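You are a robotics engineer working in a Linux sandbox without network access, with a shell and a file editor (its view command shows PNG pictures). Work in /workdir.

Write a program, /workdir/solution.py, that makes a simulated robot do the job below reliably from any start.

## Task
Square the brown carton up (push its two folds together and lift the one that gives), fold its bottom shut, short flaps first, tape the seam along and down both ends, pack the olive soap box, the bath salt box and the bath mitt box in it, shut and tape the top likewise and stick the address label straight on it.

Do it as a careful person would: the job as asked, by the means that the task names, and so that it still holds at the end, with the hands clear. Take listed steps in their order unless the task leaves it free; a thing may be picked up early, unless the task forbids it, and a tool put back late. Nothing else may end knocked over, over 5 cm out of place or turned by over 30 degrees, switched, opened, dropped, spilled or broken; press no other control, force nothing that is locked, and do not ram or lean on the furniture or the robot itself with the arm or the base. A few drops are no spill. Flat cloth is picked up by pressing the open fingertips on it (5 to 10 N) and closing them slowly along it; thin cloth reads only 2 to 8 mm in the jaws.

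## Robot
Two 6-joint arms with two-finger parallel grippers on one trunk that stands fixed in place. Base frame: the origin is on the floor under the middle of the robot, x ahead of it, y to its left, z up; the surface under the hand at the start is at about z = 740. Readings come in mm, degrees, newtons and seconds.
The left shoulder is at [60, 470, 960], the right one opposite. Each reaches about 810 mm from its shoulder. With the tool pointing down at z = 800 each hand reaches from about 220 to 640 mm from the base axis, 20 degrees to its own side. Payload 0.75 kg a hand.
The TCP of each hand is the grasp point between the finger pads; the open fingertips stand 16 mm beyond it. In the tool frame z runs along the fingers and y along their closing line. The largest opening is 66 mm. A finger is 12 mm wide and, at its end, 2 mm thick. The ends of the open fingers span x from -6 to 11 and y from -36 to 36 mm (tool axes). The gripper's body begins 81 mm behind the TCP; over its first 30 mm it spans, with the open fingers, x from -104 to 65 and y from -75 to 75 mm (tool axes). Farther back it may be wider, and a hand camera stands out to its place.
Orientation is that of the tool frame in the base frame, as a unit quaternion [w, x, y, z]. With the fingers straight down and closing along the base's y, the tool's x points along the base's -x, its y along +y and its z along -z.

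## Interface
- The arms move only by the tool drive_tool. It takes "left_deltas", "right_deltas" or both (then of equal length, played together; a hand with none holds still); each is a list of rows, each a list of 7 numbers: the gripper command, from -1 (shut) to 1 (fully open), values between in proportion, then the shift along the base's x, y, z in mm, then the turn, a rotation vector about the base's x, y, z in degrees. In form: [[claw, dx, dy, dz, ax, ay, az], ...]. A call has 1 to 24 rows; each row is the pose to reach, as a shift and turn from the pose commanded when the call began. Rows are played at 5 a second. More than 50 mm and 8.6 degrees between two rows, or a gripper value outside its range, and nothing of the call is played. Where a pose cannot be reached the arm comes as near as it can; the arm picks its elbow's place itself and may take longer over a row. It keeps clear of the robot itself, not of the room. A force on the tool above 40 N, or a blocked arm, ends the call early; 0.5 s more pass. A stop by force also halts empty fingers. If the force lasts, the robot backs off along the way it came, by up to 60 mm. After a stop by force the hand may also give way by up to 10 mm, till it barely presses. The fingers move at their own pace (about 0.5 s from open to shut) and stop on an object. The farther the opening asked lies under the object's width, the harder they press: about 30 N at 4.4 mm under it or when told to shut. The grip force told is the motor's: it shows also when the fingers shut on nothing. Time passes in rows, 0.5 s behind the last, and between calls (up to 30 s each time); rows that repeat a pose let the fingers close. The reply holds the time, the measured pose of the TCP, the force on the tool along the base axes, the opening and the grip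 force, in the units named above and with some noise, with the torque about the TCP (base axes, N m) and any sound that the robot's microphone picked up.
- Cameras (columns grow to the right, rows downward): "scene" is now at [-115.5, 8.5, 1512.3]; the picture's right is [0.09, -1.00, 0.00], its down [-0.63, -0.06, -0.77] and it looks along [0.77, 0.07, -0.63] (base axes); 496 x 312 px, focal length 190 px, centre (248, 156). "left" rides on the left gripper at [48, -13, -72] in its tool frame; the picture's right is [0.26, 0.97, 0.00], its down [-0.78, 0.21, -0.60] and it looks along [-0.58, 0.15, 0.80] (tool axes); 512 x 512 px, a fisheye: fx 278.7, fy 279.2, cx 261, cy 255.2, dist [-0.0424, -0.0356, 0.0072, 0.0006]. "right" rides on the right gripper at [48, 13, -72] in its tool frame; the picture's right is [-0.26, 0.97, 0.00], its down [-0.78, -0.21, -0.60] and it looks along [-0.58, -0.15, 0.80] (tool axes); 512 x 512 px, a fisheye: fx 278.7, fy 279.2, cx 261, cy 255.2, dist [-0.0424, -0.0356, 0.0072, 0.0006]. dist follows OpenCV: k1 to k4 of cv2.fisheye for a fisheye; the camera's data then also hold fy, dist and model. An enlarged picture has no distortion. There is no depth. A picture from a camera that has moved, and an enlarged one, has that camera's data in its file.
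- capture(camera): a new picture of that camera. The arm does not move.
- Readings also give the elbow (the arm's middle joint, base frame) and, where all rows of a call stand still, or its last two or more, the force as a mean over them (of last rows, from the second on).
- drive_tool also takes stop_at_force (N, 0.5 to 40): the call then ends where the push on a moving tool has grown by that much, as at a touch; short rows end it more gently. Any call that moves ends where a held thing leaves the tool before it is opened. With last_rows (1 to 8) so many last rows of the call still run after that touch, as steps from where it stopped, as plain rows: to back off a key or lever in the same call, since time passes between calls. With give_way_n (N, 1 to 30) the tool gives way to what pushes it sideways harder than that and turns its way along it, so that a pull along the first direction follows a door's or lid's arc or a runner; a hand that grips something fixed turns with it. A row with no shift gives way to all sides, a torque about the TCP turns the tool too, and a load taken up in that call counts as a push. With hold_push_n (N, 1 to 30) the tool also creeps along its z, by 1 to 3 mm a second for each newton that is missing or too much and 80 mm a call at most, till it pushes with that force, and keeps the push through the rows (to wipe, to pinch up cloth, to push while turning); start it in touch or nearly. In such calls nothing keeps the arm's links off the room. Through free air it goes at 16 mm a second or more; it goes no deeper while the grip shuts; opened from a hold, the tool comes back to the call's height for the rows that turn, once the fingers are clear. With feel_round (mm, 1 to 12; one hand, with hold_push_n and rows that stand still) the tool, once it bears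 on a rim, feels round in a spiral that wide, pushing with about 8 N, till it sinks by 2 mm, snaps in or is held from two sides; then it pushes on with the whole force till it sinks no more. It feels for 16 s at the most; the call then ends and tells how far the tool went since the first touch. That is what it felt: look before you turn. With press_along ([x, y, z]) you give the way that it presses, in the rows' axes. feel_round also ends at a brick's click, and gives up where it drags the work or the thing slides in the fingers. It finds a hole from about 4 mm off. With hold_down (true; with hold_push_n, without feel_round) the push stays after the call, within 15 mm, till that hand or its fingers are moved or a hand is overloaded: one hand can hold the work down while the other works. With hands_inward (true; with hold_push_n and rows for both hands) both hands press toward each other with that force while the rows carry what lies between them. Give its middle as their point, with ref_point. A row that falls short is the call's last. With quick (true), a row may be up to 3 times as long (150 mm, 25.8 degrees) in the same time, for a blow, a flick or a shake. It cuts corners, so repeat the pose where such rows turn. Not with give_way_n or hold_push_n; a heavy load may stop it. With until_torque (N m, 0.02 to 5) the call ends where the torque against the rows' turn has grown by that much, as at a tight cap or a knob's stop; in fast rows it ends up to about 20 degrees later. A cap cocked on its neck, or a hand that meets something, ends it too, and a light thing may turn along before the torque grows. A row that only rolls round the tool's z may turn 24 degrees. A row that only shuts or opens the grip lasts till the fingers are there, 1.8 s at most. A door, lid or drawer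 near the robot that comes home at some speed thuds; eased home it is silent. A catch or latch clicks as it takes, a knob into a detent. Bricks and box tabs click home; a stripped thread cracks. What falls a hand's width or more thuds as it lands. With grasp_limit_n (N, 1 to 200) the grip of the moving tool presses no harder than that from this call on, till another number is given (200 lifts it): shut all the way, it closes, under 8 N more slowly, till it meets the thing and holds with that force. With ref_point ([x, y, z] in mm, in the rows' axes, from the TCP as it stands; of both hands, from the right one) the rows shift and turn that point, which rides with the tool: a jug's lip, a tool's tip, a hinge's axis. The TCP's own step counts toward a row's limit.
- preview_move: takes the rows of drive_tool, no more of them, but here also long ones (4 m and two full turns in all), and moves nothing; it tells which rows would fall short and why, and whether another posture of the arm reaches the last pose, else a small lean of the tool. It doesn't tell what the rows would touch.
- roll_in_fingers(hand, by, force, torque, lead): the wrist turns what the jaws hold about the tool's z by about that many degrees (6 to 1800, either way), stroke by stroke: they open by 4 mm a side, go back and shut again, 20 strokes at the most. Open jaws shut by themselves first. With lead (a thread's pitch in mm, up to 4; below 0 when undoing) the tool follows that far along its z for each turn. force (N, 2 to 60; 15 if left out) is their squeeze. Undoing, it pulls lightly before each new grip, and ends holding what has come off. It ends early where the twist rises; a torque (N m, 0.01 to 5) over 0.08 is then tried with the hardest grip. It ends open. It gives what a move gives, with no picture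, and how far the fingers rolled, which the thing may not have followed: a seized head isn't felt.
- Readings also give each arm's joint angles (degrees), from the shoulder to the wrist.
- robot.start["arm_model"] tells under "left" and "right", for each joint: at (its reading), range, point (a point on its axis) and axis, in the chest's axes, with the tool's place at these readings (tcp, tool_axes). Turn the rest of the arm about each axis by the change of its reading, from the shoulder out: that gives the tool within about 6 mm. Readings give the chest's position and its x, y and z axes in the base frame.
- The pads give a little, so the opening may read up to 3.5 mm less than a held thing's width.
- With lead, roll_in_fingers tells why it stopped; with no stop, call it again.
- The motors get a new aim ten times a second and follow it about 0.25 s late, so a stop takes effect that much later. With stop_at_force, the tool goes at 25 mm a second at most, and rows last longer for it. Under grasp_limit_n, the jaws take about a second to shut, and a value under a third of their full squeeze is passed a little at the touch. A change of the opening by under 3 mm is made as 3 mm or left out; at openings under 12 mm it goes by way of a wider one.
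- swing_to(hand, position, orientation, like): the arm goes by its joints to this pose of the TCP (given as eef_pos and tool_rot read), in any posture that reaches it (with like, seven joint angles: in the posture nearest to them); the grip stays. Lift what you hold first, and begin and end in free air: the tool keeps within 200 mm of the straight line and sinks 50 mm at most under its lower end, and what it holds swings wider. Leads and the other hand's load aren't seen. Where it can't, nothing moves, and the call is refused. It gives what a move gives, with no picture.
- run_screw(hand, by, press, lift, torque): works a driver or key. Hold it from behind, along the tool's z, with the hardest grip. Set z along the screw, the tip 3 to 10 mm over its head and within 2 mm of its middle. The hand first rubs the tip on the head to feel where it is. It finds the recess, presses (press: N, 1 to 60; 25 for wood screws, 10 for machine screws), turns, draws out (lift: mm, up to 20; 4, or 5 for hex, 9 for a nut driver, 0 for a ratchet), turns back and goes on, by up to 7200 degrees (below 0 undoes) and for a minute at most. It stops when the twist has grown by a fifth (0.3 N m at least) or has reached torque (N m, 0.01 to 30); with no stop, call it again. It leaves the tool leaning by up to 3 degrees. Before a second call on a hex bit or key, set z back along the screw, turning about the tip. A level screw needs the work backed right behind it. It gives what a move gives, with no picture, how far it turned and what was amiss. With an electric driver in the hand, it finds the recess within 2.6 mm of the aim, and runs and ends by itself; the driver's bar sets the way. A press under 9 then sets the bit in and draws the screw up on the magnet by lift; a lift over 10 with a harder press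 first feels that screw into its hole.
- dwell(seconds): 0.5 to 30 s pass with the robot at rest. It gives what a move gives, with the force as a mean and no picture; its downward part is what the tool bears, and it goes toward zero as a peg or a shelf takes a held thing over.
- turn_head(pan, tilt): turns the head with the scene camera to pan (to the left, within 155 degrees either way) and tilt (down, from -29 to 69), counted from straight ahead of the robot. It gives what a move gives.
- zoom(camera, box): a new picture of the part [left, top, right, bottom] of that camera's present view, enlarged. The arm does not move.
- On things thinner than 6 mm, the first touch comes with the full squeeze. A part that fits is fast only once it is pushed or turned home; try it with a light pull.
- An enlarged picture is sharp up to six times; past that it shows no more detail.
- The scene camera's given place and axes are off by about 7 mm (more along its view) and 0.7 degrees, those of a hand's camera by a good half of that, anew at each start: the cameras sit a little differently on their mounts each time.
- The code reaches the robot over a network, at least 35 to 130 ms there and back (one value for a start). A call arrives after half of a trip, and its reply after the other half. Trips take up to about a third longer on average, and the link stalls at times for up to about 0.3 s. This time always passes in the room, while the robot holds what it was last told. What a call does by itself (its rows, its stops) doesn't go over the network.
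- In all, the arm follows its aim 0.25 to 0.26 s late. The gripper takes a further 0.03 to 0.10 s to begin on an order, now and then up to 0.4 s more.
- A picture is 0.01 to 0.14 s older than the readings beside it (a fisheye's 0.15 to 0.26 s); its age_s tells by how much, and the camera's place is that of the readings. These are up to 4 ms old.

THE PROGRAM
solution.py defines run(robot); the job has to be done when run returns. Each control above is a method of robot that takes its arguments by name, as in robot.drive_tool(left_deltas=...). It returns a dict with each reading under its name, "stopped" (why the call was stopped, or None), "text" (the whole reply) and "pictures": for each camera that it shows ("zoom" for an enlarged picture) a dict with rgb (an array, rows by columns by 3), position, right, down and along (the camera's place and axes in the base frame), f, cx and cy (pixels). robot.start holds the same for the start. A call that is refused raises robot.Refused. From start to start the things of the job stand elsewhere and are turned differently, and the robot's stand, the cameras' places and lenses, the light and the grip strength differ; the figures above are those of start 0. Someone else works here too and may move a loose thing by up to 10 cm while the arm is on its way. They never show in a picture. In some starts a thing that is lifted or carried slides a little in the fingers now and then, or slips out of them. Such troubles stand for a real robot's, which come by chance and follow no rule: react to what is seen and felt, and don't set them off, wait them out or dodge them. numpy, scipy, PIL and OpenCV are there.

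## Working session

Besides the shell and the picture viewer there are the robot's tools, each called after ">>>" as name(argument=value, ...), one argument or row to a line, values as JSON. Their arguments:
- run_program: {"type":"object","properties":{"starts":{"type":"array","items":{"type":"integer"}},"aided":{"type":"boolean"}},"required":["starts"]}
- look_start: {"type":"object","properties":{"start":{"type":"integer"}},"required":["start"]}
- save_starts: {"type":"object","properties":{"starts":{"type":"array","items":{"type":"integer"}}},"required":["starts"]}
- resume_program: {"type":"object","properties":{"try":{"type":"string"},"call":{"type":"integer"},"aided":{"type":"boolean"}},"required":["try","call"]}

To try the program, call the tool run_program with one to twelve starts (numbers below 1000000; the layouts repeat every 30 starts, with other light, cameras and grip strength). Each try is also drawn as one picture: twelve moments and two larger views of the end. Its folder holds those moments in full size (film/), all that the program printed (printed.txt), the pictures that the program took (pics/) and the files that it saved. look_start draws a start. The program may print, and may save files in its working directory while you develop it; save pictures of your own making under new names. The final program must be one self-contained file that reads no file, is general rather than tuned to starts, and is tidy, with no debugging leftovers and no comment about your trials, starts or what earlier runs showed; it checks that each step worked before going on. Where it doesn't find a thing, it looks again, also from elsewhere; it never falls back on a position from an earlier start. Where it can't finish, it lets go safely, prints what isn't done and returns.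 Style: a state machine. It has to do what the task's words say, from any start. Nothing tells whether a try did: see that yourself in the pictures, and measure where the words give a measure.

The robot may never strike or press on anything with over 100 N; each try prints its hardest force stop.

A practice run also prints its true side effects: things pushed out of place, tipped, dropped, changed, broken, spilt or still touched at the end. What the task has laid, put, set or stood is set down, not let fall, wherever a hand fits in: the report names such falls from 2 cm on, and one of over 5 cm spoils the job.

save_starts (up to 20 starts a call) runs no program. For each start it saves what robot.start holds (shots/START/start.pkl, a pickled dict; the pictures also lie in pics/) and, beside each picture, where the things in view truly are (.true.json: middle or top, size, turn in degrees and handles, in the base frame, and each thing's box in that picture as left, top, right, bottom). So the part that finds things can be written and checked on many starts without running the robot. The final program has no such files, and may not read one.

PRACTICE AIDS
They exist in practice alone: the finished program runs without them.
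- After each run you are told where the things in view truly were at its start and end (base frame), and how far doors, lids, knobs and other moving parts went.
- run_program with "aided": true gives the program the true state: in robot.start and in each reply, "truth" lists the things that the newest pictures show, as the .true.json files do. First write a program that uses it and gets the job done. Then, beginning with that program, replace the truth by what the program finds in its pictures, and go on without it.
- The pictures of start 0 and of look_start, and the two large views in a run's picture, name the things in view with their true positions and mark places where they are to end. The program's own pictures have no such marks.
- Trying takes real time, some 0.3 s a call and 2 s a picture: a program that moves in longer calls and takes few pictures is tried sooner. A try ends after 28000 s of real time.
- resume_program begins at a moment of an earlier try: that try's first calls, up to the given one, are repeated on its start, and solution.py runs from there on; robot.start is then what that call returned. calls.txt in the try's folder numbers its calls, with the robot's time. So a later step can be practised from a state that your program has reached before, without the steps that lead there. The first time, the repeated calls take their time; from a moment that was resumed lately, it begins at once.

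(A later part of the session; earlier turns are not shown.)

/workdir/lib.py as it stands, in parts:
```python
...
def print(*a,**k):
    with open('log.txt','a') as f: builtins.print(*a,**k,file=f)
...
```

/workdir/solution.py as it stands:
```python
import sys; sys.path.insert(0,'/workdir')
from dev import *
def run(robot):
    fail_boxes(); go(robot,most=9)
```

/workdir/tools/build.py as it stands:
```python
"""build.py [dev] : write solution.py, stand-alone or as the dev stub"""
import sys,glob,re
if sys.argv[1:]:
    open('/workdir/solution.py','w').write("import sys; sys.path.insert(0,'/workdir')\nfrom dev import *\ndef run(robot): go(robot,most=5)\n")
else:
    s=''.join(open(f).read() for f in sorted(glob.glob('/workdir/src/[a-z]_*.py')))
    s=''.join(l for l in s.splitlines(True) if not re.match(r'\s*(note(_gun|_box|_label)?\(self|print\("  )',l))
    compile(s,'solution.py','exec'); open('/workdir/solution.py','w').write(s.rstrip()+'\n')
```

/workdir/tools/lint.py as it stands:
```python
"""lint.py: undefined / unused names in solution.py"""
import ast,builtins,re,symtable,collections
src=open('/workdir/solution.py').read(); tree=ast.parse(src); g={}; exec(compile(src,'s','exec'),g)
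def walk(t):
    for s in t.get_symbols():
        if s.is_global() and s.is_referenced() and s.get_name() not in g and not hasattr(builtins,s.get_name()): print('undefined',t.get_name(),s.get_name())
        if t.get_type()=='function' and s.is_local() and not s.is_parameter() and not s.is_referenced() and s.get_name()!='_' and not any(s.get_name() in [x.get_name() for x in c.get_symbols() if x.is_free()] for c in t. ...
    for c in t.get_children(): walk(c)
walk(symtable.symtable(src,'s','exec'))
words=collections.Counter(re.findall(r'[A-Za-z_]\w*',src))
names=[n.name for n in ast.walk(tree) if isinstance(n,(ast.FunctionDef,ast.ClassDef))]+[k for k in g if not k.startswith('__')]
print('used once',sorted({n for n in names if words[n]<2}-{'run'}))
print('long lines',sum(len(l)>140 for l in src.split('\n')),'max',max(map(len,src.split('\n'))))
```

```bash
cd /workdir && python3 tools/build.py && md5sum solution.py && python3 tools/lint.py | tail -2; for d in runs/108_*; do echo "$d"; grep -hE '^!!|sunk|shifted|passed|  tape \[' $d/log.txt | grep -v practice | cut -c1-110 | tr '\n' ';' | sed 's/  */ /g'; echo; grep -E ' (soap|salt|mitt) box\[' $d/log.txt | awk 'NR>3{printf "%s%s%s %s; ", $1,$3,$4,$6}'; echo; done; diff v/solution_105.py solution.py | grep -c '^[<>]'; grep -n "note_\(box\|gun\|label\)\|print(\"  " solution.py; cp solution.py v/solution_109.py
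```

```text
9d8b6129301eec638f66784d4ddefeab  solution.py
used once ['__post_init__']
long lines 0 max 140
runs/108_start241230
 sunk -4.103203345302973; tape [63, 61, 63, 63, 64, 64, 62, 62, 61, 61, 60, 61, 60, 56, 53, 49]; sunk -7 [-0.1 2.3 -8.2]; sunk -5 [ -0.5 1.6 -10.5]; sunk 6 [ -3.9 3. -10.3]; sunk 6 [ -4.5 3. -10.6]; sunk 10 [ -2.7 1.7 -10.3]; sunk 10 [ -3.4 1.8 -10.9]; sunk -3.9624767584847405; tape [63, 62, 61, 63, 60, 61, 62, 62, 60, 60, 60, 58, 57, 34, 28, 24]; shifted 6 0.89;
soap(537,550)113 2; soap(537,550)112 2; soap(536,549)112 0; soap(536,549)-67 1; salt(449,558)112 1; salt(449,559)112 1; salt(448,559)112 1; salt(448,558)112 0; mitt(390,497)-68 1; mitt(391,497)113 2; mitt(390,498)-68 1; mitt(391,498)113 2; 
runs/108_start661026
 sunk -2.389430510536613; tape [66, 64, 65, 65, 67, 66, 67, 67, 66, 66, 64, 64, 63, 34, 33, 30]; sunk -5 [ -0.7 1.6 -10.9]; sunk -6 [ 0.8 3.4 -9.5];!! take box: a move was stopped (stopped in row 3 (left hand): the held thing left the tool; the commanded pos; sunk 4 [-3.4 4.4 -8.1]; sunk 4 [-3.3 3.5 -8.3]; sunk 9 [-2.3 2.4 -9.8]; sunk 10 [ -4. 2.7 -10.2]; sunk -3.4320814080844; tape [65, 64, 64, 65, 64, 63, 65, 63, 64, 62, 60, 60, 59, 11, 9, 9]; shifted 10 0.91;
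soap(436,442)205 1; soap(435,442)25 1; soap(434,440)25 0; soap(435,441)26 1; salt(430,353)25 1; salt(430,353)25 1; salt(428,353)26 0; salt(429,353)26 0; salt(431,351)26 1; salt(431,350)26 1; mitt(492,297)24 -0; mitt(495,298)22 -2; mitt(495,297)24 0; mitt(498,298)23 -1; 
runs/108_start839212
 sunk -2.8589516495868565; tape [65, 62, 63, 61, 64, 63, 64, 62, 63, 63, 61, 64, 60, 35, 32, 31]; sunk -2 [ 0.5 1.3 -6.3]; sunk -1 [-0. 2.8 -7.1]; sunk 6 [ -4.2 3.5 -10.8]; sunk 6 [ -3.8 3.9 -10.3]; sunk 11 [ -2.9 2.5 -11.5]; sunk 11 [ -0.9 1.5 -11.7]; sunk -3.2093250191269362; tape [61, 58, 63, 63, 62, 65, 58, 61, 61, 61, 59, 58, 60, 17, 14, 13]; shifted 0 0.9;
soap(466,521)0 0; soap(467,521)0 0; soap(466,522)180 -0; soap(468,522)1 0; salt(426,444)0 0; salt(426,443)181 1; salt(428,446)181 -0; salt(428,446)1 0; mitt(459,366)-1 -1; mitt(459,365)180 -0; mitt(463,366)0 0; mitt(462,366)0 -0; 
runs/108_start90126
 sunk -3.6787943633971736; tape [64, 63, 64, 64, 64, 64, 64, 64, 63, 63, 62, 62, 61, 34, 30, 29]; sunk -4 [ 0.2 5.4 -11. ]; sunk -4 [ -0.9 2.1 -11. ]; sunk 3 [-1.5 2.3 -7.8]; sunk 4 [-2.7 4.5 -7.9]; sunk 10 [ -2.3 2.5 -10.5]; sunk 10 [ -2.8 3.4 -10.5]; sunk -2.62923763901415; tape [63, 62, 62, 62, 62, 63, 62, 62, 61, 60, 60, 59, 58, 13, 12, 10]; shifted 0 0.91;
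soap(434,440)25 1; soap(435,441)26 2; soap(437,438)26 2; soap(438,439)206 2; salt(430,353)25 1; salt(430,353)25 1; salt(431,354)26 1; salt(431,354)26 1; mitt(494,297)23 -1; mitt(496,297)24 0; mitt(493,296)23 -1; mitt(496,297)24 -0; 
57
```

>>> run_program(
  starts=[782306,691126,894879,212430,989763,855475,989249,840881,753708,946648],
)

```text
start 782306: the program ran to its end; ended at 1011 s after 585 calls; force stops 0; side effects: none; picture: runs/109_start782306/film.png
truly, at the start (base frame, mm): brown carton middle [483.0, 113.0, 742.0], turned -81.0 degrees; olive soap box middle [635.0, 429.0, 776.0], turned 139.0 degrees; brown carton inside top [441.0, 107.0, 813.0], turned -81.0 degrees; bath salt box middle [554.0, 397.0, 781.0], turned 139.0 degrees; bath mitt box middle [528.0, 315.0, 779.0], turned 139.0 degrees; address label middle [474.0, -440.0, 815.0], turned -84.0 degrees; brown carton back bottom flap middle [421.0, -38.0, 751.0], turned to 0.0 degrees (shut 90.0, open 0.0); brown carton back wall middle [504.0, -25.0, 751.0], turned to 178.0 degrees (shut 90.0, open 0.0); brown carton front bottom flap middle [400.0, 100.0, 742.0], turned to 0.0 degrees (shut 90.0, open 0.0); brown carton left bottom flap middle [399.0, 131.0, 748.0], turned to 0.0 degrees (shut 90.0, open 0.0); red tape gun middle [527.0, -228.0, 769.0], turned 0.0 degrees; gift board middle [569.0, 384.0, 744.0], turned 139.0 degrees; brown carton back top flap middle [587.0, -12.0, 751.0], turned to 0.0 degrees (shut 90.0, open 0.0); brown carton left wall middle [478.0, 143.0, 748.0], turned to 2.0 degrees (shut 90.0, open 0.0); brown carton front top flap middle [566.0, 126.0, 742.0], turned to 0.0 degrees (shut 90.0, open 0.0); brown carton left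 top flap middle [557.0, 155.0, 748.0], turned to 0.0 degrees (shut 90.0, open 0.0)
truly, at the end (base frame, mm): brown carton middle [352.0, -54.0, 790.0], turned 151.0 degrees; olive soap box middle [387.0, 1.0, 771.0], turned 62.0 degrees; brown carton inside top [386.0, 9.0, 748.0], turned 151.0 degrees; bath salt box middle [432.0, -41.0, 780.0], turned 62.0 degrees; bath mitt box middle [340.0, 27.0, 778.0], turned 63.0 degrees; address label middle [369.0, -18.0, 840.0], turned -118.0 degrees
truly, parts that move: brown carton back bottom flap turns from 90 (shut) to 0 (open) degrees: 0 at the start, -96.3 to 90.4 on the way, 90 at the end; brown carton back wall turns from 90 (shut) to 0 (open) degrees: 178 at the start, 45 to 178 on the way, 90.7 at the end; brown carton front bottom flap turns from 90 (shut) to 0 (open) degrees: 0 at the start, -0.3 to 90.5 on the way, 90 at the end; brown carton left bottom flap turns from 90 (shut) to 0 (open) degrees: 0 at the start, 0 to 125 on the way, 89.7 at the end; brown carton back top flap turns from 90 (shut) to 0 (open) degrees: 0 at the start, -2.2 to 90.4 on the way, 90.3 at the end; brown carton left wall turns from 90 (shut) to 0 (open) degrees: 2 at the start, 2 to 135 on the way, 89.3 at the end; brown carton front top flap turns from 90 (shut) to 0 (open) degrees: 0 at the start, -1.1 to 90.8 on the way, 90.3 at the end; brown carton left top flap turns from 90 (shut) to 0 (open) degrees: 0 at the start, -1.8 to 107.4 on the way, 89.9 at the end

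start 691126: the program ran to its end; ended at 1047 s after 599 calls; force stops 0; side effects: none; picture: runs/109_start691126/film.png
truly, at the start (base frame, mm): brown carton middle [400.0, 15.0, 742.0], turned -64.0 degrees; olive soap box middle [431.0, 401.0, 776.0], turned -169.0 degrees; brown carton inside top [362.0, -4.0, 813.0], turned -64.0 degrees; bath salt box middle [407.0, 317.0, 781.0], turned -169.0 degrees; bath mitt box middle [457.0, 247.0, 779.0], turned -169.0 degrees; address label middle [439.0, -510.0, 815.0], turned -118.0 degrees; brown carton front bottom flap middle [325.0, -23.0, 742.0], turned to 0.0 degrees (shut 90.0, open 0.0); brown carton left bottom flap middle [315.0, 6.0, 748.0], turned to 0.0 degrees (shut 90.0, open 0.0); brown carton back bottom flap middle [387.0, -148.0, 751.0], turned to 0.0 degrees (shut 90.0, open 0.0); brown carton left wall middle [387.0, 42.0, 748.0], turned to 2.0 degrees (shut 90.0, open 0.0); brown carton back wall middle [462.0, -111.0, 751.0], turned to 178.0 degrees (shut 90.0, open 0.0); brown carton left top flap middle [459.0, 77.0, 748.0], turned to 0.0 degrees (shut 90.0, open 0.0); gift board middle [427.0, 320.0, 744.0], turned -169.0 degrees; brown carton front top flap middle [475.0, 52.0, 742.0], turned to 0.0 degrees (shut 90.0, open 0.0); brown carton back top flap middle [537.0, -74.0, 751.0], turned to 0.0 degrees (shut 90.0, open 0.0); red tape gun middle [441.0, -326.0, 769.0], turned -11.0 degrees
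truly, at the end (base frame, mm): brown carton middle [325.0, -36.0, 790.0], turned 153.0 degrees; olive soap box middle [350.0, 17.0, 771.0], turned 63.0 degrees; brown carton inside top [358.0, 28.0, 748.0], turned 153.0 degrees; bath salt box middle [407.0, -18.0, 780.0], turned 63.0 degrees; bath mitt box middle [307.0, 47.0, 778.0], turned 66.0 degrees; address label middle [355.0, -17.0, 840.0], turned -120.0 degrees; label feeder middle [473.0, -528.0, 777.0], turned -118.0 degrees
truly, parts that move: brown carton front bottom flap turns from 90 (shut) to 0 (open) degrees: 0 at the start, -1.6 to 90.7 on the way, 90 at the end; brown carton left bottom flap turns from 90 (shut) to 0 (open) degrees: 0 at the start, -0.1 to 122.5 on the way, 89.7 at the end; brown carton back bottom flap turns from 90 (shut) to 0 (open) degrees: 0 at the start, -96.1 to 90.3 on the way, 90 at the end; brown carton left wall turns from 90 (shut) to 0 (open) degrees: 2 at the start, 2 to 135 on the way, 89.4 at the end; brown carton back wall turns from 90 (shut) to 0 (open) degrees: 178 at the start, 45 to 178 on the way, 90.6 at the end; brown carton left top flap turns from 90 (shut) to 0 (open) degrees: 0 at the start, -3 to 107.8 on the way, 90 at the end; brown carton front top flap turns from 90 (shut) to 0 (open) degrees: 0 at the start, -1.1 to 90.8 on the way, 90.3 at the end; brown carton back top flap turns from 90 (shut) to 0 (open) degrees: 0 at the start, -1.6 to 90.3 on the way, 90.3 at the end

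start 894879: the program ran to its end; ended at 1035 s after 607 calls; force stops 0; side effects: none; picture: runs/109_start894879/film.png
truly, at the start (base frame, mm): brown carton middle [454.0, -33.0, 742.0], turned -72.0 degrees; olive soap box middle [493.0, 191.0, 776.0], turned -11.0 degrees; brown carton inside top [414.0, -46.0, 813.0], turned -72.0 degrees; bath salt box middle [547.0, 260.0, 781.0], turned -11.0 degrees; bath mitt box middle [527.0, 343.0, 779.0], turned -11.0 degrees; address label middle [462.0, -558.0, 815.0], turned -67.0 degrees; brown carton front bottom flap middle [374.0, -59.0, 742.0], turned to 0.0 degrees (shut 90.0, open 0.0); brown carton left bottom flap middle [369.0, -29.0, 748.0], turned to 0.0 degrees (shut 90.0, open 0.0); brown carton back bottom flap middle [417.0, -192.0, 751.0], turned to 0.0 degrees (shut 90.0, open 0.0); brown carton left wall middle [445.0, -5.0, 748.0], turned to 2.0 degrees (shut 90.0, open 0.0); brown carton back wall middle [497.0, -167.0, 751.0], turned to 178.0 degrees (shut 90.0, open 0.0); brown carton left top flap middle [521.0, 20.0, 748.0], turned to 0.0 degrees (shut 90.0, open 0.0); brown carton front top flap middle [534.0, -8.0, 742.0], turned to 0.0 degrees (shut 90.0, open 0.0); red tape gun middle [433.0, -337.0, 769.0], turned -14.0 degrees; brown carton back top flap middle [577.0, -141.0, 751.0], turned to 0.0 degrees (shut 90.0, open 0.0); gift board middle [527.0, 264.0, 744.0], turned -11.0 degrees
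truly, at the end (base frame, mm): brown carton middle [321.0, -45.0, 790.0], turned 152.0 degrees; olive soap box middle [347.0, 12.0, 771.0], turned -117.0 degrees; brown carton inside top [355.0, 18.0, 748.0], turned 152.0 degrees; bath salt box middle [400.0, -32.0, 780.0], turned -118.0 degrees; bath mitt box middle [305.0, 37.0, 778.0], turned -118.0 degrees; address label middle [358.0, -29.0, 840.0], turned -117.0 degrees; label feeder middle [498.0, -543.0, 777.0], turned -67.0 degrees
truly, parts that move: brown carton front bottom flap turns from 90 (shut) to 0 (open) degrees: 0 at the start, -1.5 to 90.6 on the way, 90 at the end; brown carton left bottom flap turns from 90 (shut) to 0 (open) degrees: 0 at the start, 0 to 121.4 on the way, 89.7 at the end; brown carton back bottom flap turns from 90 (shut) to 0 (open) degrees: 0 at the start, -80.4 to 90.4 on the way, 90 at the end; brown carton left wall turns from 90 (shut) to 0 (open) degrees: 2 at the start, 2 to 135 on the way, 90.2 at the end; brown carton back wall turns from 90 (shut) to 0 (open) degrees: 178 at the start, 45 to 178 on the way, 89.8 at the end; brown carton left top flap turns from 90 (shut) to 0 (open) degrees: 0 at the start, 0 to 108.1 on the way, 89.9 at the end; brown carton front top flap turns from 90 (shut) to 0 (open) degrees: 0 at the start, -2.1 to 90.7 on the way, 90.3 at the end; brown carton back top flap turns from 90 (shut) to 0 (open) degrees: 0 at the start, -1.6 to 90.4 on the way, 90.3 at the end
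tape first end: a move was stopped (something is in the way)

start 212430: the program ran to its end; ended at 989 s after 571 calls; force stops 0; side effects: none; picture: runs/109_start212430/film.png
truly, at the start (base frame, mm): brown carton middle [391.0, 262.0, 742.0], turned -69.0 degrees; olive soap box middle [541.0, 544.0, 776.0], turned 111.0 degrees; brown carton inside top [352.0, 247.0, 813.0], turned -69.0 degrees; bath salt box middle [454.0, 553.0, 781.0], turned 111.0 degrees; bath mitt box middle [394.0, 492.0, 779.0], turned 111.0 degrees; address label middle [409.0, -316.0, 815.0], turned -117.0 degrees; brown carton back bottom flap middle [362.0, 101.0, 751.0], turned to 0.0 degrees (shut 90.0, open 0.0); brown carton back wall middle [441.0, 131.0, 751.0], turned to 178.0 degrees (shut 90.0, open 0.0); brown carton front bottom flap middle [313.0, 232.0, 742.0], turned to 0.0 degrees (shut 90.0, open 0.0); brown carton left bottom flap middle [305.0, 261.0, 748.0], turned to 0.0 degrees (shut 90.0, open 0.0); red tape gun middle [424.0, -161.0, 769.0], turned 1.0 degrees; brown carton back top flap middle [519.0, 161.0, 751.0], turned to 0.0 degrees (shut 90.0, open 0.0); brown carton left wall middle [380.0, 290.0, 748.0], turned to 2.0 degrees (shut 90.0, open 0.0); brown carton left top flap middle [455.0, 318.0, 748.0], turned to 0.0 degrees (shut 90.0, open 0.0); gift board middle [461.0, 534.0, 744.0], turned 111.0 degrees; brown carton front top flap middle [469.0, 292.0, 742.0], turned to 0.0 degrees (shut 90.0, open 0.0)
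truly, at the end (base frame, mm): brown carton middle [330.0, -30.0, 790.0], turned 153.0 degrees; olive soap box middle [352.0, 18.0, 771.0], turned 64.0 degrees; brown carton inside top [363.0, 34.0, 748.0], turned 153.0 degrees; bath salt box middle [409.0, -19.0, 780.0], turned 64.0 degrees; bath mitt box middle [315.0, 49.0, 778.0], turned 65.0 degrees; address label middle [366.0, -5.0, 840.0], turned -117.0 degrees; gift board middle [461.0, 534.0, 744.0], turned 111.0 degrees
truly, parts that move: brown carton back bottom flap turns from 90 (shut) to 0 (open) degrees: 0 at the start, -80.1 to 90.4 on the way, 90 at the end; brown carton back wall turns from 90 (shut) to 0 (open) degrees: 178 at the start, 45 to 178 on the way, 90.2 at the end; brown carton front bottom flap turns from 90 (shut) to 0 (open) degrees: 0 at the start, -1.5 to 90.8 on the way, 90 at the end; brown carton left bottom flap turns from 90 (shut) to 0 (open) degrees: 0 at the start, 0 to 125.7 on the way, 89.7 at the end; brown carton back top flap turns from 90 (shut) to 0 (open) degrees: 0 at the start, -1.1 to 90.4 on the way, 90.3 at the end; brown carton left wall turns from 90 (shut) to 0 (open) degrees: 2 at the start, 2 to 135 on the way, 89.8 at the end; brown carton left top flap turns from 90 (shut) to 0 (open) degrees: 0 at the start, -3.4 to 107.8 on the way, 90 at the end; brown carton front top flap turns from 90 (shut) to 0 (open) degrees: 0 at the start, -1 to 91 on the way, 90.3 at the end

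start 989763: the program ran to its end; ended at 925 s after 532 calls; force stops 0; side effects: none; picture: runs/109_start989763/film.png
truly, at the start (base frame, mm): olive soap box middle [395.0, 375.0, 776.0], turned -132.0 degrees; brown carton inside top [439.0, 23.0, 813.0], turned -89.0 degrees; bath salt box middle [426.0, 293.0, 781.0], turned -132.0 degrees; bath mitt box middle [507.0, 267.0, 779.0], turned -132.0 degrees; address label middle [475.0, -552.0, 815.0], turned -69.0 degrees; brown carton back bottom flap middle [400.0, -118.0, 751.0], turned to 0.0 degrees (shut 90.0, open 0.0); brown carton front bottom flap middle [397.0, 22.0, 742.0], turned to 0.0 degrees (shut 90.0, open 0.0); brown carton left bottom flap middle [400.0, 52.0, 748.0], turned to 0.0 degrees (shut 90.0, open 0.0); brown carton back wall middle [484.0, -116.0, 751.0], turned to 178.0 degrees (shut 90.0, open 0.0); brown carton left wall middle [480.0, 54.0, 748.0], turned to 2.0 degrees (shut 90.0, open 0.0); brown carton back top flap middle [568.0, -114.0, 751.0], turned to 0.0 degrees (shut 90.0, open 0.0); gift board middle [439.0, 308.0, 744.0], turned -132.0 degrees; brown carton front top flap middle [565.0, 26.0, 742.0], turned to 0.0 degrees (shut 90.0, open 0.0); brown carton left top flap middle [560.0, 56.0, 748.0], turned to 0.0 degrees (shut 90.0, open 0.0); red tape gun middle [432.0, -338.0, 769.0], turned -8.0 degrees
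truly, at the end (base frame, mm): brown carton middle [329.0, -42.0, 790.0], turned 152.0 degrees; olive soap box middle [351.0, 10.0, 771.0], turned 63.0 degrees; brown carton inside top [362.0, 21.0, 748.0], turned 152.0 degrees; bath salt box middle [404.0, -25.0, 780.0], turned 65.0 degrees; bath mitt box middle [313.0, 42.0, 778.0], turned 64.0 degrees; address label middle [360.0, -15.0, 840.0], turned -118.0 degrees; label feeder middle [511.0, -538.0, 777.0], turned -69.0 degrees
truly, parts that move: brown carton back bottom flap turns from 90 (shut) to 0 (open) degrees: 0 at the start, -83.4 to 90.4 on the way, 90 at the end; brown carton front bottom flap turns from 90 (shut) to 0 (open) degrees: 0 at the start, -1 to 90.7 on the way, 90 at the end; brown carton left bottom flap turns from 90 (shut) to 0 (open) degrees: 0 at the start, 0 to 120.8 on the way, 89.7 at the end; brown carton back wall turns from 90 (shut) to 0 (open) degrees: 178 at the start, 45 to 178 on the way, 91 at the end; brown carton left wall turns from 90 (shut) to 0 (open) degrees: 2 at the start, 2 to 135 on the way, 89.1 at the end; brown carton back top flap turns from 90 (shut) to 0 (open) degrees: 0 at the start, -1.5 to 90.4 on the way, 90.3 at the end; brown carton front top flap turns from 90 (shut) to 0 (open) degrees: 0 at the start, -1.6 to 90.7 on the way, 90.3 at the end; brown carton left top flap turns from 90 (shut) to 0 (open) degrees: 0 at the start, -2.2 to 106.7 on the way, 89.9 at the end

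start 855475: the program ran to its end; ended at 1030 s after 595 calls; force stops 0; side effects: none; picture: runs/109_start855475/film.png
truly, at the start (base frame, mm): olive soap box middle [429.0, 219.0, 776.0], turned -54.0 degrees; brown carton inside top [424.0, -22.0, 813.0], turned -113.0 degrees; bath salt box middle [515.0, 233.0, 781.0], turned -54.0 degrees; bath mitt box middle [558.0, 307.0, 779.0], turned -54.0 degrees; address label middle [522.0, -546.0, 815.0], turned -88.0 degrees; brown carton back bottom flap middle [330.0, -134.0, 751.0], turned to 0.0 degrees (shut 90.0, open 0.0); brown carton back wall middle [407.0, -167.0, 751.0], turned to 178.0 degrees (shut 90.0, open 0.0); brown carton front bottom flap middle [386.0, -5.0, 742.0], turned to 0.0 degrees (shut 90.0, open 0.0); brown carton left bottom flap middle [401.0, 21.0, 748.0], turned to 0.0 degrees (shut 90.0, open 0.0); brown carton back top flap middle [484.0, -200.0, 751.0], turned to 0.0 degrees (shut 90.0, open 0.0); brown carton left wall middle [475.0, -11.0, 748.0], turned to 2.0 degrees (shut 90.0, open 0.0); brown carton front top flap middle [540.0, -71.0, 742.0], turned to 0.0 degrees (shut 90.0, open 0.0); brown carton left top flap middle [548.0, -42.0, 748.0], turned to 0.0 degrees (shut 90.0, open 0.0); red tape gun middle [538.0, -379.0, 769.0], turned -3.0 degrees; gift board middle [504.0, 249.0, 744.0], turned -54.0 degrees
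truly, at the end (base frame, mm): brown carton middle [348.0, -68.0, 790.0], turned 151.0 degrees; olive soap box middle [377.0, -21.0, 771.0], turned -119.0 degrees; brown carton inside top [383.0, -6.0, 748.0], turned 151.0 degrees; bath salt box middle [430.0, -60.0, 780.0], turned -118.0 degrees; bath mitt box middle [333.0, 10.0, 778.0], turned -118.0 degrees; address label middle [358.0, -29.0, 840.0], turned -119.0 degrees
truly, parts that move: brown carton back bottom flap turns from 90 (shut) to 0 (open) degrees: 0 at the start, -92.2 to 90.4 on the way, 90 at the end; brown carton back wall turns from 90 (shut) to 0 (open) degrees: 178 at the start, 45 to 178 on the way, 90.2 at the end; brown carton front bottom flap turns from 90 (shut) to 0 (open) degrees: 0 at the start, -1.4 to 90.7 on the way, 90 at the end; brown carton left bottom flap turns from 90 (shut) to 0 (open) degrees: 0 at the start, 0 to 122.1 on the way, 89.7 at the end; brown carton back top flap turns from 90 (shut) to 0 (open) degrees: 0 at the start, -1 to 90.4 on the way, 90.3 at the end; brown carton left wall turns from 90 (shut) to 0 (open) degrees: 2 at the start, 2 to 135 on the way, 89.8 at the end; brown carton front top flap turns from 90 (shut) to 0 (open) degrees: 0 at the start, -1 to 90.8 on the way, 90.3 at the end; brown carton left top flap turns from 90 (shut) to 0 (open) degrees: 0 at the start, 0 to 108.3 on the way, 89.9 at the end

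start 989249: the program ran to its end; ended at 1033 s after 587 calls; force stops 0; side effects: none; picture: runs/109_start989249/film.png
truly, at the start (base frame, mm): brown carton middle [415.0, 122.0, 742.0], turned -91.0 degrees; olive soap box middle [493.0, 329.0, 776.0], turned 69.0 degrees; brown carton inside top [373.0, 123.0, 813.0], turned -91.0 degrees; bath salt box middle [435.0, 394.0, 781.0], turned 69.0 degrees; bath mitt box middle [350.0, 389.0, 779.0], turned 69.0 degrees; address label middle [449.0, -388.0, 815.0], turned -80.0 degrees; brown carton back bottom flap middle [328.0, -16.0, 751.0], turned to 0.0 degrees (shut 90.0, open 0.0); brown carton back wall middle [412.0, -18.0, 751.0], turned to 178.0 degrees (shut 90.0, open 0.0); brown carton back top flap middle [496.0, -20.0, 751.0], turned to 0.0 degrees (shut 90.0, open 0.0); brown carton front bottom flap middle [332.0, 124.0, 742.0], turned to 0.0 degrees (shut 90.0, open 0.0); red tape gun middle [427.0, -205.0, 769.0], turned 12.0 degrees; brown carton left bottom flap middle [336.0, 154.0, 748.0], turned to 0.0 degrees (shut 90.0, open 0.0); brown carton left wall middle [416.0, 152.0, 748.0], turned to 2.0 degrees (shut 90.0, open 0.0); brown carton front top flap middle [499.0, 120.0, 742.0], turned to 0.0 degrees (shut 90.0, open 0.0); brown carton left top flap middle [496.0, 150.0, 748.0], turned to 0.0 degrees (shut 90.0, open 0.0); gift board middle [428.0, 375.0, 744.0], turned 69.0 degrees
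truly, at the end (base frame, mm): brown carton middle [324.0, -40.0, 790.0], turned 152.0 degrees; olive soap box middle [352.0, 13.0, 771.0], turned -118.0 degrees; brown carton inside top [358.0, 23.0, 748.0], turned 152.0 degrees; bath salt box middle [402.0, -23.0, 780.0], turned -119.0 degrees; bath mitt box middle [310.0, 45.0, 778.0], turned -117.0 degrees; address label middle [352.0, -14.0, 840.0], turned -119.0 degrees
truly, parts that move: brown carton back bottom flap turns from 90 (shut) to 0 (open) degrees: 0 at the start, -80 to 90.4 on the way, 90 at the end; brown carton back wall turns from 90 (shut) to 0 (open) degrees: 178 at the start, 45 to 178 on the way, 91 at the end; brown carton back top flap turns from 90 (shut) to 0 (open) degrees: 0 at the start, -1.5 to 90.4 on the way, 90.3 at the end; brown carton front bottom flap turns from 90 (shut) to 0 (open) degrees: 0 at the start, -1.4 to 90.7 on the way, 90 at the end; brown carton left bottom flap turns from 90 (shut) to 0 (open) degrees: 0 at the start, 0 to 121 on the way, 89.7 at the end; brown carton left wall turns from 90 (shut) to 0 (open) degrees: 2 at the start, 2 to 135 on the way, 89 at the end; brown carton front top flap turns from 90 (shut) to 0 (open) degrees: 0 at the start, -1.6 to 90.8 on the way, 90.3 at the end; brown carton left top flap turns from 90 (shut) to 0 (open) degrees: 0 at the start, -2.2 to 107.2 on the way, 89.9 at the end

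start 840881: the program ran to its end; ended at 1005 s after 598 calls; force stops 0; side effects: none; picture: runs/109_start840881/film.png
truly, at the start (base frame, mm): olive soap box middle [508.0, 366.0, 776.0], turned 179.0 degrees; brown carton inside top [420.0, 48.0, 813.0], turned -91.0 degrees; bath salt box middle [466.0, 289.0, 781.0], turned 179.0 degrees; bath mitt box middle [499.0, 210.0, 779.0], turned 179.0 degrees; address label middle [455.0, -458.0, 815.0], turned -83.0 degrees; brown carton back bottom flap middle [375.0, -91.0, 751.0], turned to 0.0 degrees (shut 90.0, open 0.0); brown carton back wall middle [459.0, -93.0, 751.0], turned to 178.0 degrees (shut 90.0, open 0.0); brown carton left bottom flap middle [383.0, 79.0, 748.0], turned to 0.0 degrees (shut 90.0, open 0.0); gift board middle [486.0, 288.0, 744.0], turned 179.0 degrees; brown carton front bottom flap middle [378.0, 49.0, 742.0], turned to 0.0 degrees (shut 90.0, open 0.0); brown carton left wall middle [463.0, 77.0, 748.0], turned to 2.0 degrees (shut 90.0, open 0.0); brown carton back top flap middle [543.0, -95.0, 751.0], turned to 0.0 degrees (shut 90.0, open 0.0); red tape gun middle [432.0, -284.0, 769.0], turned 5.0 degrees; brown carton left top flap middle [543.0, 75.0, 748.0], turned to 0.0 degrees (shut 90.0, open 0.0); brown carton front top flap middle [546.0, 45.0, 742.0], turned to 0.0 degrees (shut 90.0, open 0.0); carton leaflet middle [702.0, 66.0, 873.0], turned -92.0 degrees
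truly, at the end (base frame, mm): brown carton middle [327.0, -36.0, 790.0], turned 152.0 degrees; olive soap box middle [354.0, 15.0, 771.0], turned 62.0 degrees; brown carton inside top [361.0, 27.0, 748.0], turned 152.0 degrees; bath salt box middle [407.0, -20.0, 780.0], turned 63.0 degrees; bath mitt box middle [310.0, 48.0, 778.0], turned 63.0 degrees; address label middle [358.0, -11.0, 840.0], turned -118.0 degrees; label feeder middle [492.0, -453.0, 777.0], turned -83.0 degrees
truly, parts that move: brown carton back bottom flap turns from 90 (shut) to 0 (open) degrees: 0 at the start, -81.9 to 90.4 on the way, 90 at the end; brown carton back wall turns from 90 (shut) to 0 (open) degrees: 178 at the start, 45 to 178 on the way, 90.8 at the end; brown carton left bottom flap turns from 90 (shut) to 0 (open) degrees: 0 at the start, 0 to 120.8 on the way, 89.7 at the end; brown carton front bottom flap turns from 90 (shut) to 0 (open) degrees: 0 at the start, -1.5 to 90.7 on the way, 90 at the end; brown carton left wall turns from 90 (shut) to 0 (open) degrees: 2 at the start, 2 to 135 on the way, 89.2 at the end; brown carton back top flap turns from 90 (shut) to 0 (open) degrees: 0 at the start, -1.5 to 90.4 on the way, 90.3 at the end; brown carton left top flap turns from 90 (shut) to 0 (open) degrees: 0 at the start, -1.8 to 107.9 on the way, 90 at the end; brown carton front top flap turns from 90 (shut) to 0 (open) degrees: 0 at the start, -0.2 to 90.7 on the way, 90.3 at the end

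start 753708: the program ran to its end; ended at 954 s after 567 calls; force stops 0; side effects: none; picture: runs/109_start753708/film.png
truly, at the start (base frame, mm): brown carton middle [450.0, 112.0, 742.0], turned -83.0 degrees; olive soap box middle [532.0, 284.0, 776.0], turned 5.0 degrees; brown carton inside top [409.0, 107.0, 813.0], turned -83.0 degrees; bath salt box middle [566.0, 365.0, 781.0], turned 5.0 degrees; bath mitt box middle [525.0, 440.0, 779.0], turned 5.0 degrees; address label middle [424.0, -397.0, 815.0], turned -62.0 degrees; brown carton back bottom flap middle [385.0, -37.0, 751.0], turned to 0.0 degrees (shut 90.0, open 0.0); brown carton back wall middle [468.0, -27.0, 751.0], turned to 178.0 degrees (shut 90.0, open 0.0); brown carton front bottom flap middle [367.0, 101.0, 742.0], turned to 0.0 degrees (shut 90.0, open 0.0); brown carton left bottom flap middle [367.0, 132.0, 748.0], turned to 0.0 degrees (shut 90.0, open 0.0); brown carton left wall middle [446.0, 142.0, 748.0], turned to 2.0 degrees (shut 90.0, open 0.0); brown carton back top flap middle [551.0, -16.0, 751.0], turned to 0.0 degrees (shut 90.0, open 0.0); red tape gun middle [464.0, -197.0, 769.0], turned -2.0 degrees; brown carton front top flap middle [533.0, 122.0, 742.0], turned to 0.0 degrees (shut 90.0, open 0.0); brown carton left top flap middle [526.0, 152.0, 748.0], turned to 0.0 degrees (shut 90.0, open 0.0); gift board middle [546.0, 363.0, 744.0], turned 5.0 degrees
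truly, at the end (base frame, mm): brown carton middle [320.0, -45.0, 790.0], turned 152.0 degrees; olive soap box middle [350.0, 11.0, 771.0], turned -117.0 degrees; brown carton inside top [354.0, 19.0, 748.0], turned 152.0 degrees; bath salt box middle [400.0, -28.0, 780.0], turned -119.0 degrees; bath mitt box middle [304.0, 38.0, 778.0], turned -118.0 degrees; address label middle [352.0, -19.0, 840.0], turned -118.0 degrees
truly, parts that move: brown carton back bottom flap turns from 90 (shut) to 0 (open) degrees: 0 at the start, -83.7 to 90.4 on the way, 90 at the end; brown carton back wall turns from 90 (shut) to 0 (open) degrees: 178 at the start, 45 to 178 on the way, 91.4 at the end; brown carton front bottom flap turns from 90 (shut) to 0 (open) degrees: 0 at the start, -0.3 to 90.7 on the way, 90 at the end; brown carton left bottom flap turns from 90 (shut) to 0 (open) degrees: 0 at the start, 0 to 122.6 on the way, 89.7 at the end; brown carton left wall turns from 90 (shut) to 0 (open) degrees: 2 at the start, 2 to 135 on the way, 88.6 at the end; brown carton back top flap turns from 90 (shut) to 0 (open) degrees: 0 at the start, -1.5 to 90.3 on the way, 90.3 at the end; brown carton front top flap turns from 90 (shut) to 0 (open) degrees: 0 at the start, -1.8 to 90.7 on the way, 90.3 at the end; brown carton left top flap turns from 90 (shut) to 0 (open) degrees: 0 at the start, -1.2 to 107.8 on the way, 89.9 at the end

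start 946648: the program ran to its end; ended at 992 s after 583 calls; force stops 0; side effects: none; picture: runs/109_start946648/film.png
truly, at the start (base frame, mm): olive soap box middle [600.0, 378.0, 776.0], turned 95.0 degrees; brown carton inside top [422.0, 89.0, 813.0], turned -98.0 degrees; bath salt box middle [519.0, 411.0, 781.0], turned 95.0 degrees; bath mitt box middle [444.0, 370.0, 779.0], turned 95.0 degrees; address label middle [443.0, -411.0, 815.0], turned -89.0 degrees; brown carton back bottom flap middle [362.0, -44.0, 751.0], turned to 0.0 degrees (shut 90.0, open 0.0); brown carton back wall middle [445.0, -55.0, 751.0], turned to 178.0 degrees (shut 90.0, open 0.0); brown carton front bottom flap middle [381.0, 95.0, 742.0], turned to 0.0 degrees (shut 90.0, open 0.0); brown carton back top flap middle [528.0, -66.0, 751.0], turned to 0.0 degrees (shut 90.0, open 0.0); red tape gun middle [454.0, -231.0, 769.0], turned 7.0 degrees; brown carton left bottom flap middle [389.0, 124.0, 748.0], turned to 0.0 degrees (shut 90.0, open 0.0); brown carton left wall middle [468.0, 113.0, 748.0], turned to 2.0 degrees (shut 90.0, open 0.0); brown carton front top flap middle [547.0, 72.0, 742.0], turned to 0.0 degrees (shut 90.0, open 0.0); brown carton left top flap middle [547.0, 103.0, 748.0], turned to 0.0 degrees (shut 90.0, open 0.0); gift board middle [520.0, 391.0, 744.0], turned 95.0 degrees; label feeder middle [481.0, -410.0, 777.0], turned -89.0 degrees
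truly, at the end (base frame, mm): brown carton middle [326.0, -38.0, 790.0], turned 152.0 degrees; olive soap box middle [355.0, 12.0, 771.0], turned 63.0 degrees; brown carton inside top [360.0, 25.0, 748.0], turned 152.0 degrees; bath salt box middle [408.0, -22.0, 780.0], turned 63.0 degrees; bath mitt box middle [314.0, 41.0, 778.0], turned 62.0 degrees; address label middle [362.0, -14.0, 840.0], turned -121.0 degrees
truly, parts that move: brown carton back bottom flap turns from 90 (shut) to 0 (open) degrees: 0 at the start, -89.6 to 90.4 on the way, 90 at the end; brown carton back wall turns from 90 (shut) to 0 (open) degrees: 178 at the start, 45 to 178 on the way, 90.6 at the end; brown carton front bottom flap turns from 90 (shut) to 0 (open) degrees: 0 at the start, -1.7 to 90.6 on the way, 90 at the end; brown carton back top flap turns from 90 (shut) to 0 (open) degrees: 0 at the start, -2.3 to 90.4 on the way, 90.3 at the end; brown carton left bottom flap turns from 90 (shut) to 0 (open) degrees: 0 at the start, 0 to 125.5 on the way, 89.7 at the end; brown carton left wall turns from 90 (shut) to 0 (open) degrees: 2 at the start, 2 to 135 on the way, 89.4 at the end; brown carton front top flap turns from 90 (shut) to 0 (open) degrees: 0 at the start, -1.8 to 90.9 on the way, 90.3 at the end; brown carton left top flap turns from 90 (shut) to 0 (open) degrees: 0 at the start, -2.3 to 107.9 on the way, 90 at the end
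take box: a move was stopped (stopped in row 4 (left hand): the held thing left the tool; the commanded pose is now the measured one)
```

```bash
cd /workdir && md5sum solution.py v/solution_109.py runs/109_start782306/solution.py && cat tools/ends.py | cut -c1-220 && python3 tools/ends.py 109 | cut -c1-200
```

```text
9d8b6129301eec638f66784d4ddefeab  solution.py
9d8b6129301eec638f66784d4ddefeab  v/solution_109.py
9d8b6129301eec638f66784d4ddefeab  runs/109_start782306/solution.py
"""ends.py RUN: printed output, last picture of each try -> v/a.png"""
import sys,glob,os; sys.path.insert(0,'/workdir/tools')
from rec import *
ims=[]
for d in sorted(glob.glob(f'/workdir/runs/{sys.argv[1]}_start*')):
    s=d.split('start')[1]; p=d+'/printed.txt'; print(s,int(s)%30,open(p).read().strip().replace('\n',' | ')[:600] if os.path.exists(p) else '(nothing printed)')
    f=max(glob.glob(d+'/pics/*_zoom.png'),key=lambda p:int(p.split('/')[-1].split('_')[0])); ims.append(tag(cv2.imread(f)[...,::-1],s))
sheet(ims,3,scale=0.9)
212430 0 
691126 16 
753708 18 
782306 26 
840881 11 
855475 25 
894879 9 tape first end: a move was stopped (something is in the way)
946648 28 take box: a move was stopped (stopped in row 4 (left hand): the held thing left the tool; the commanded pose is now the measured one)
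989249 29 
989763 3 
```

View /workdir/v/a.png

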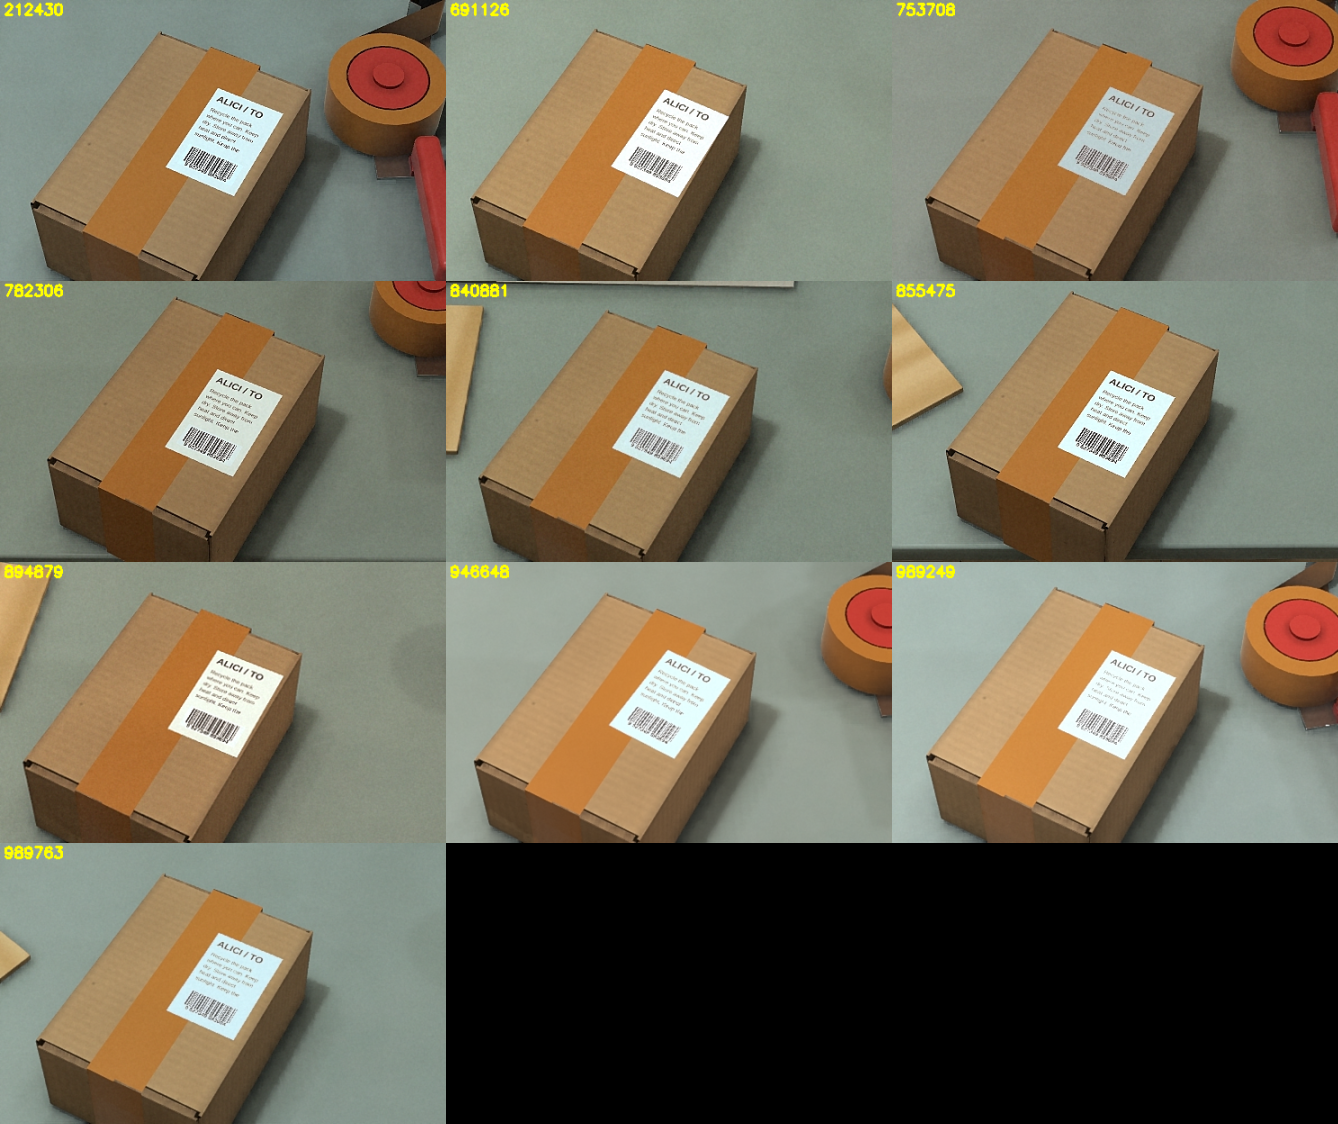

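```bash
cd /workdir && python3 - <<'E'
import random,glob
used={int(d.split('start')[1]) for d in glob.glob('runs/*_start*')}
r=random.Random(110); o=[]
for s in [90126, 943639, 351751, 840302, 644232, 956207, 144477, 382205, 839212, 743290]:
    while (n:=r.randrange(1000,33333)*30+s%30) in used: pass
    o.append(n)
print(o)
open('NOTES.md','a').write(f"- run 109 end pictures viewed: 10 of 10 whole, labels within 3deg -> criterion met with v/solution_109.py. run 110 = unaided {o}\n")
E
```

```text
[948396, 411469, 811171, 837692, 619962, 273557, 434487, 503885, 731422, 298990]
```

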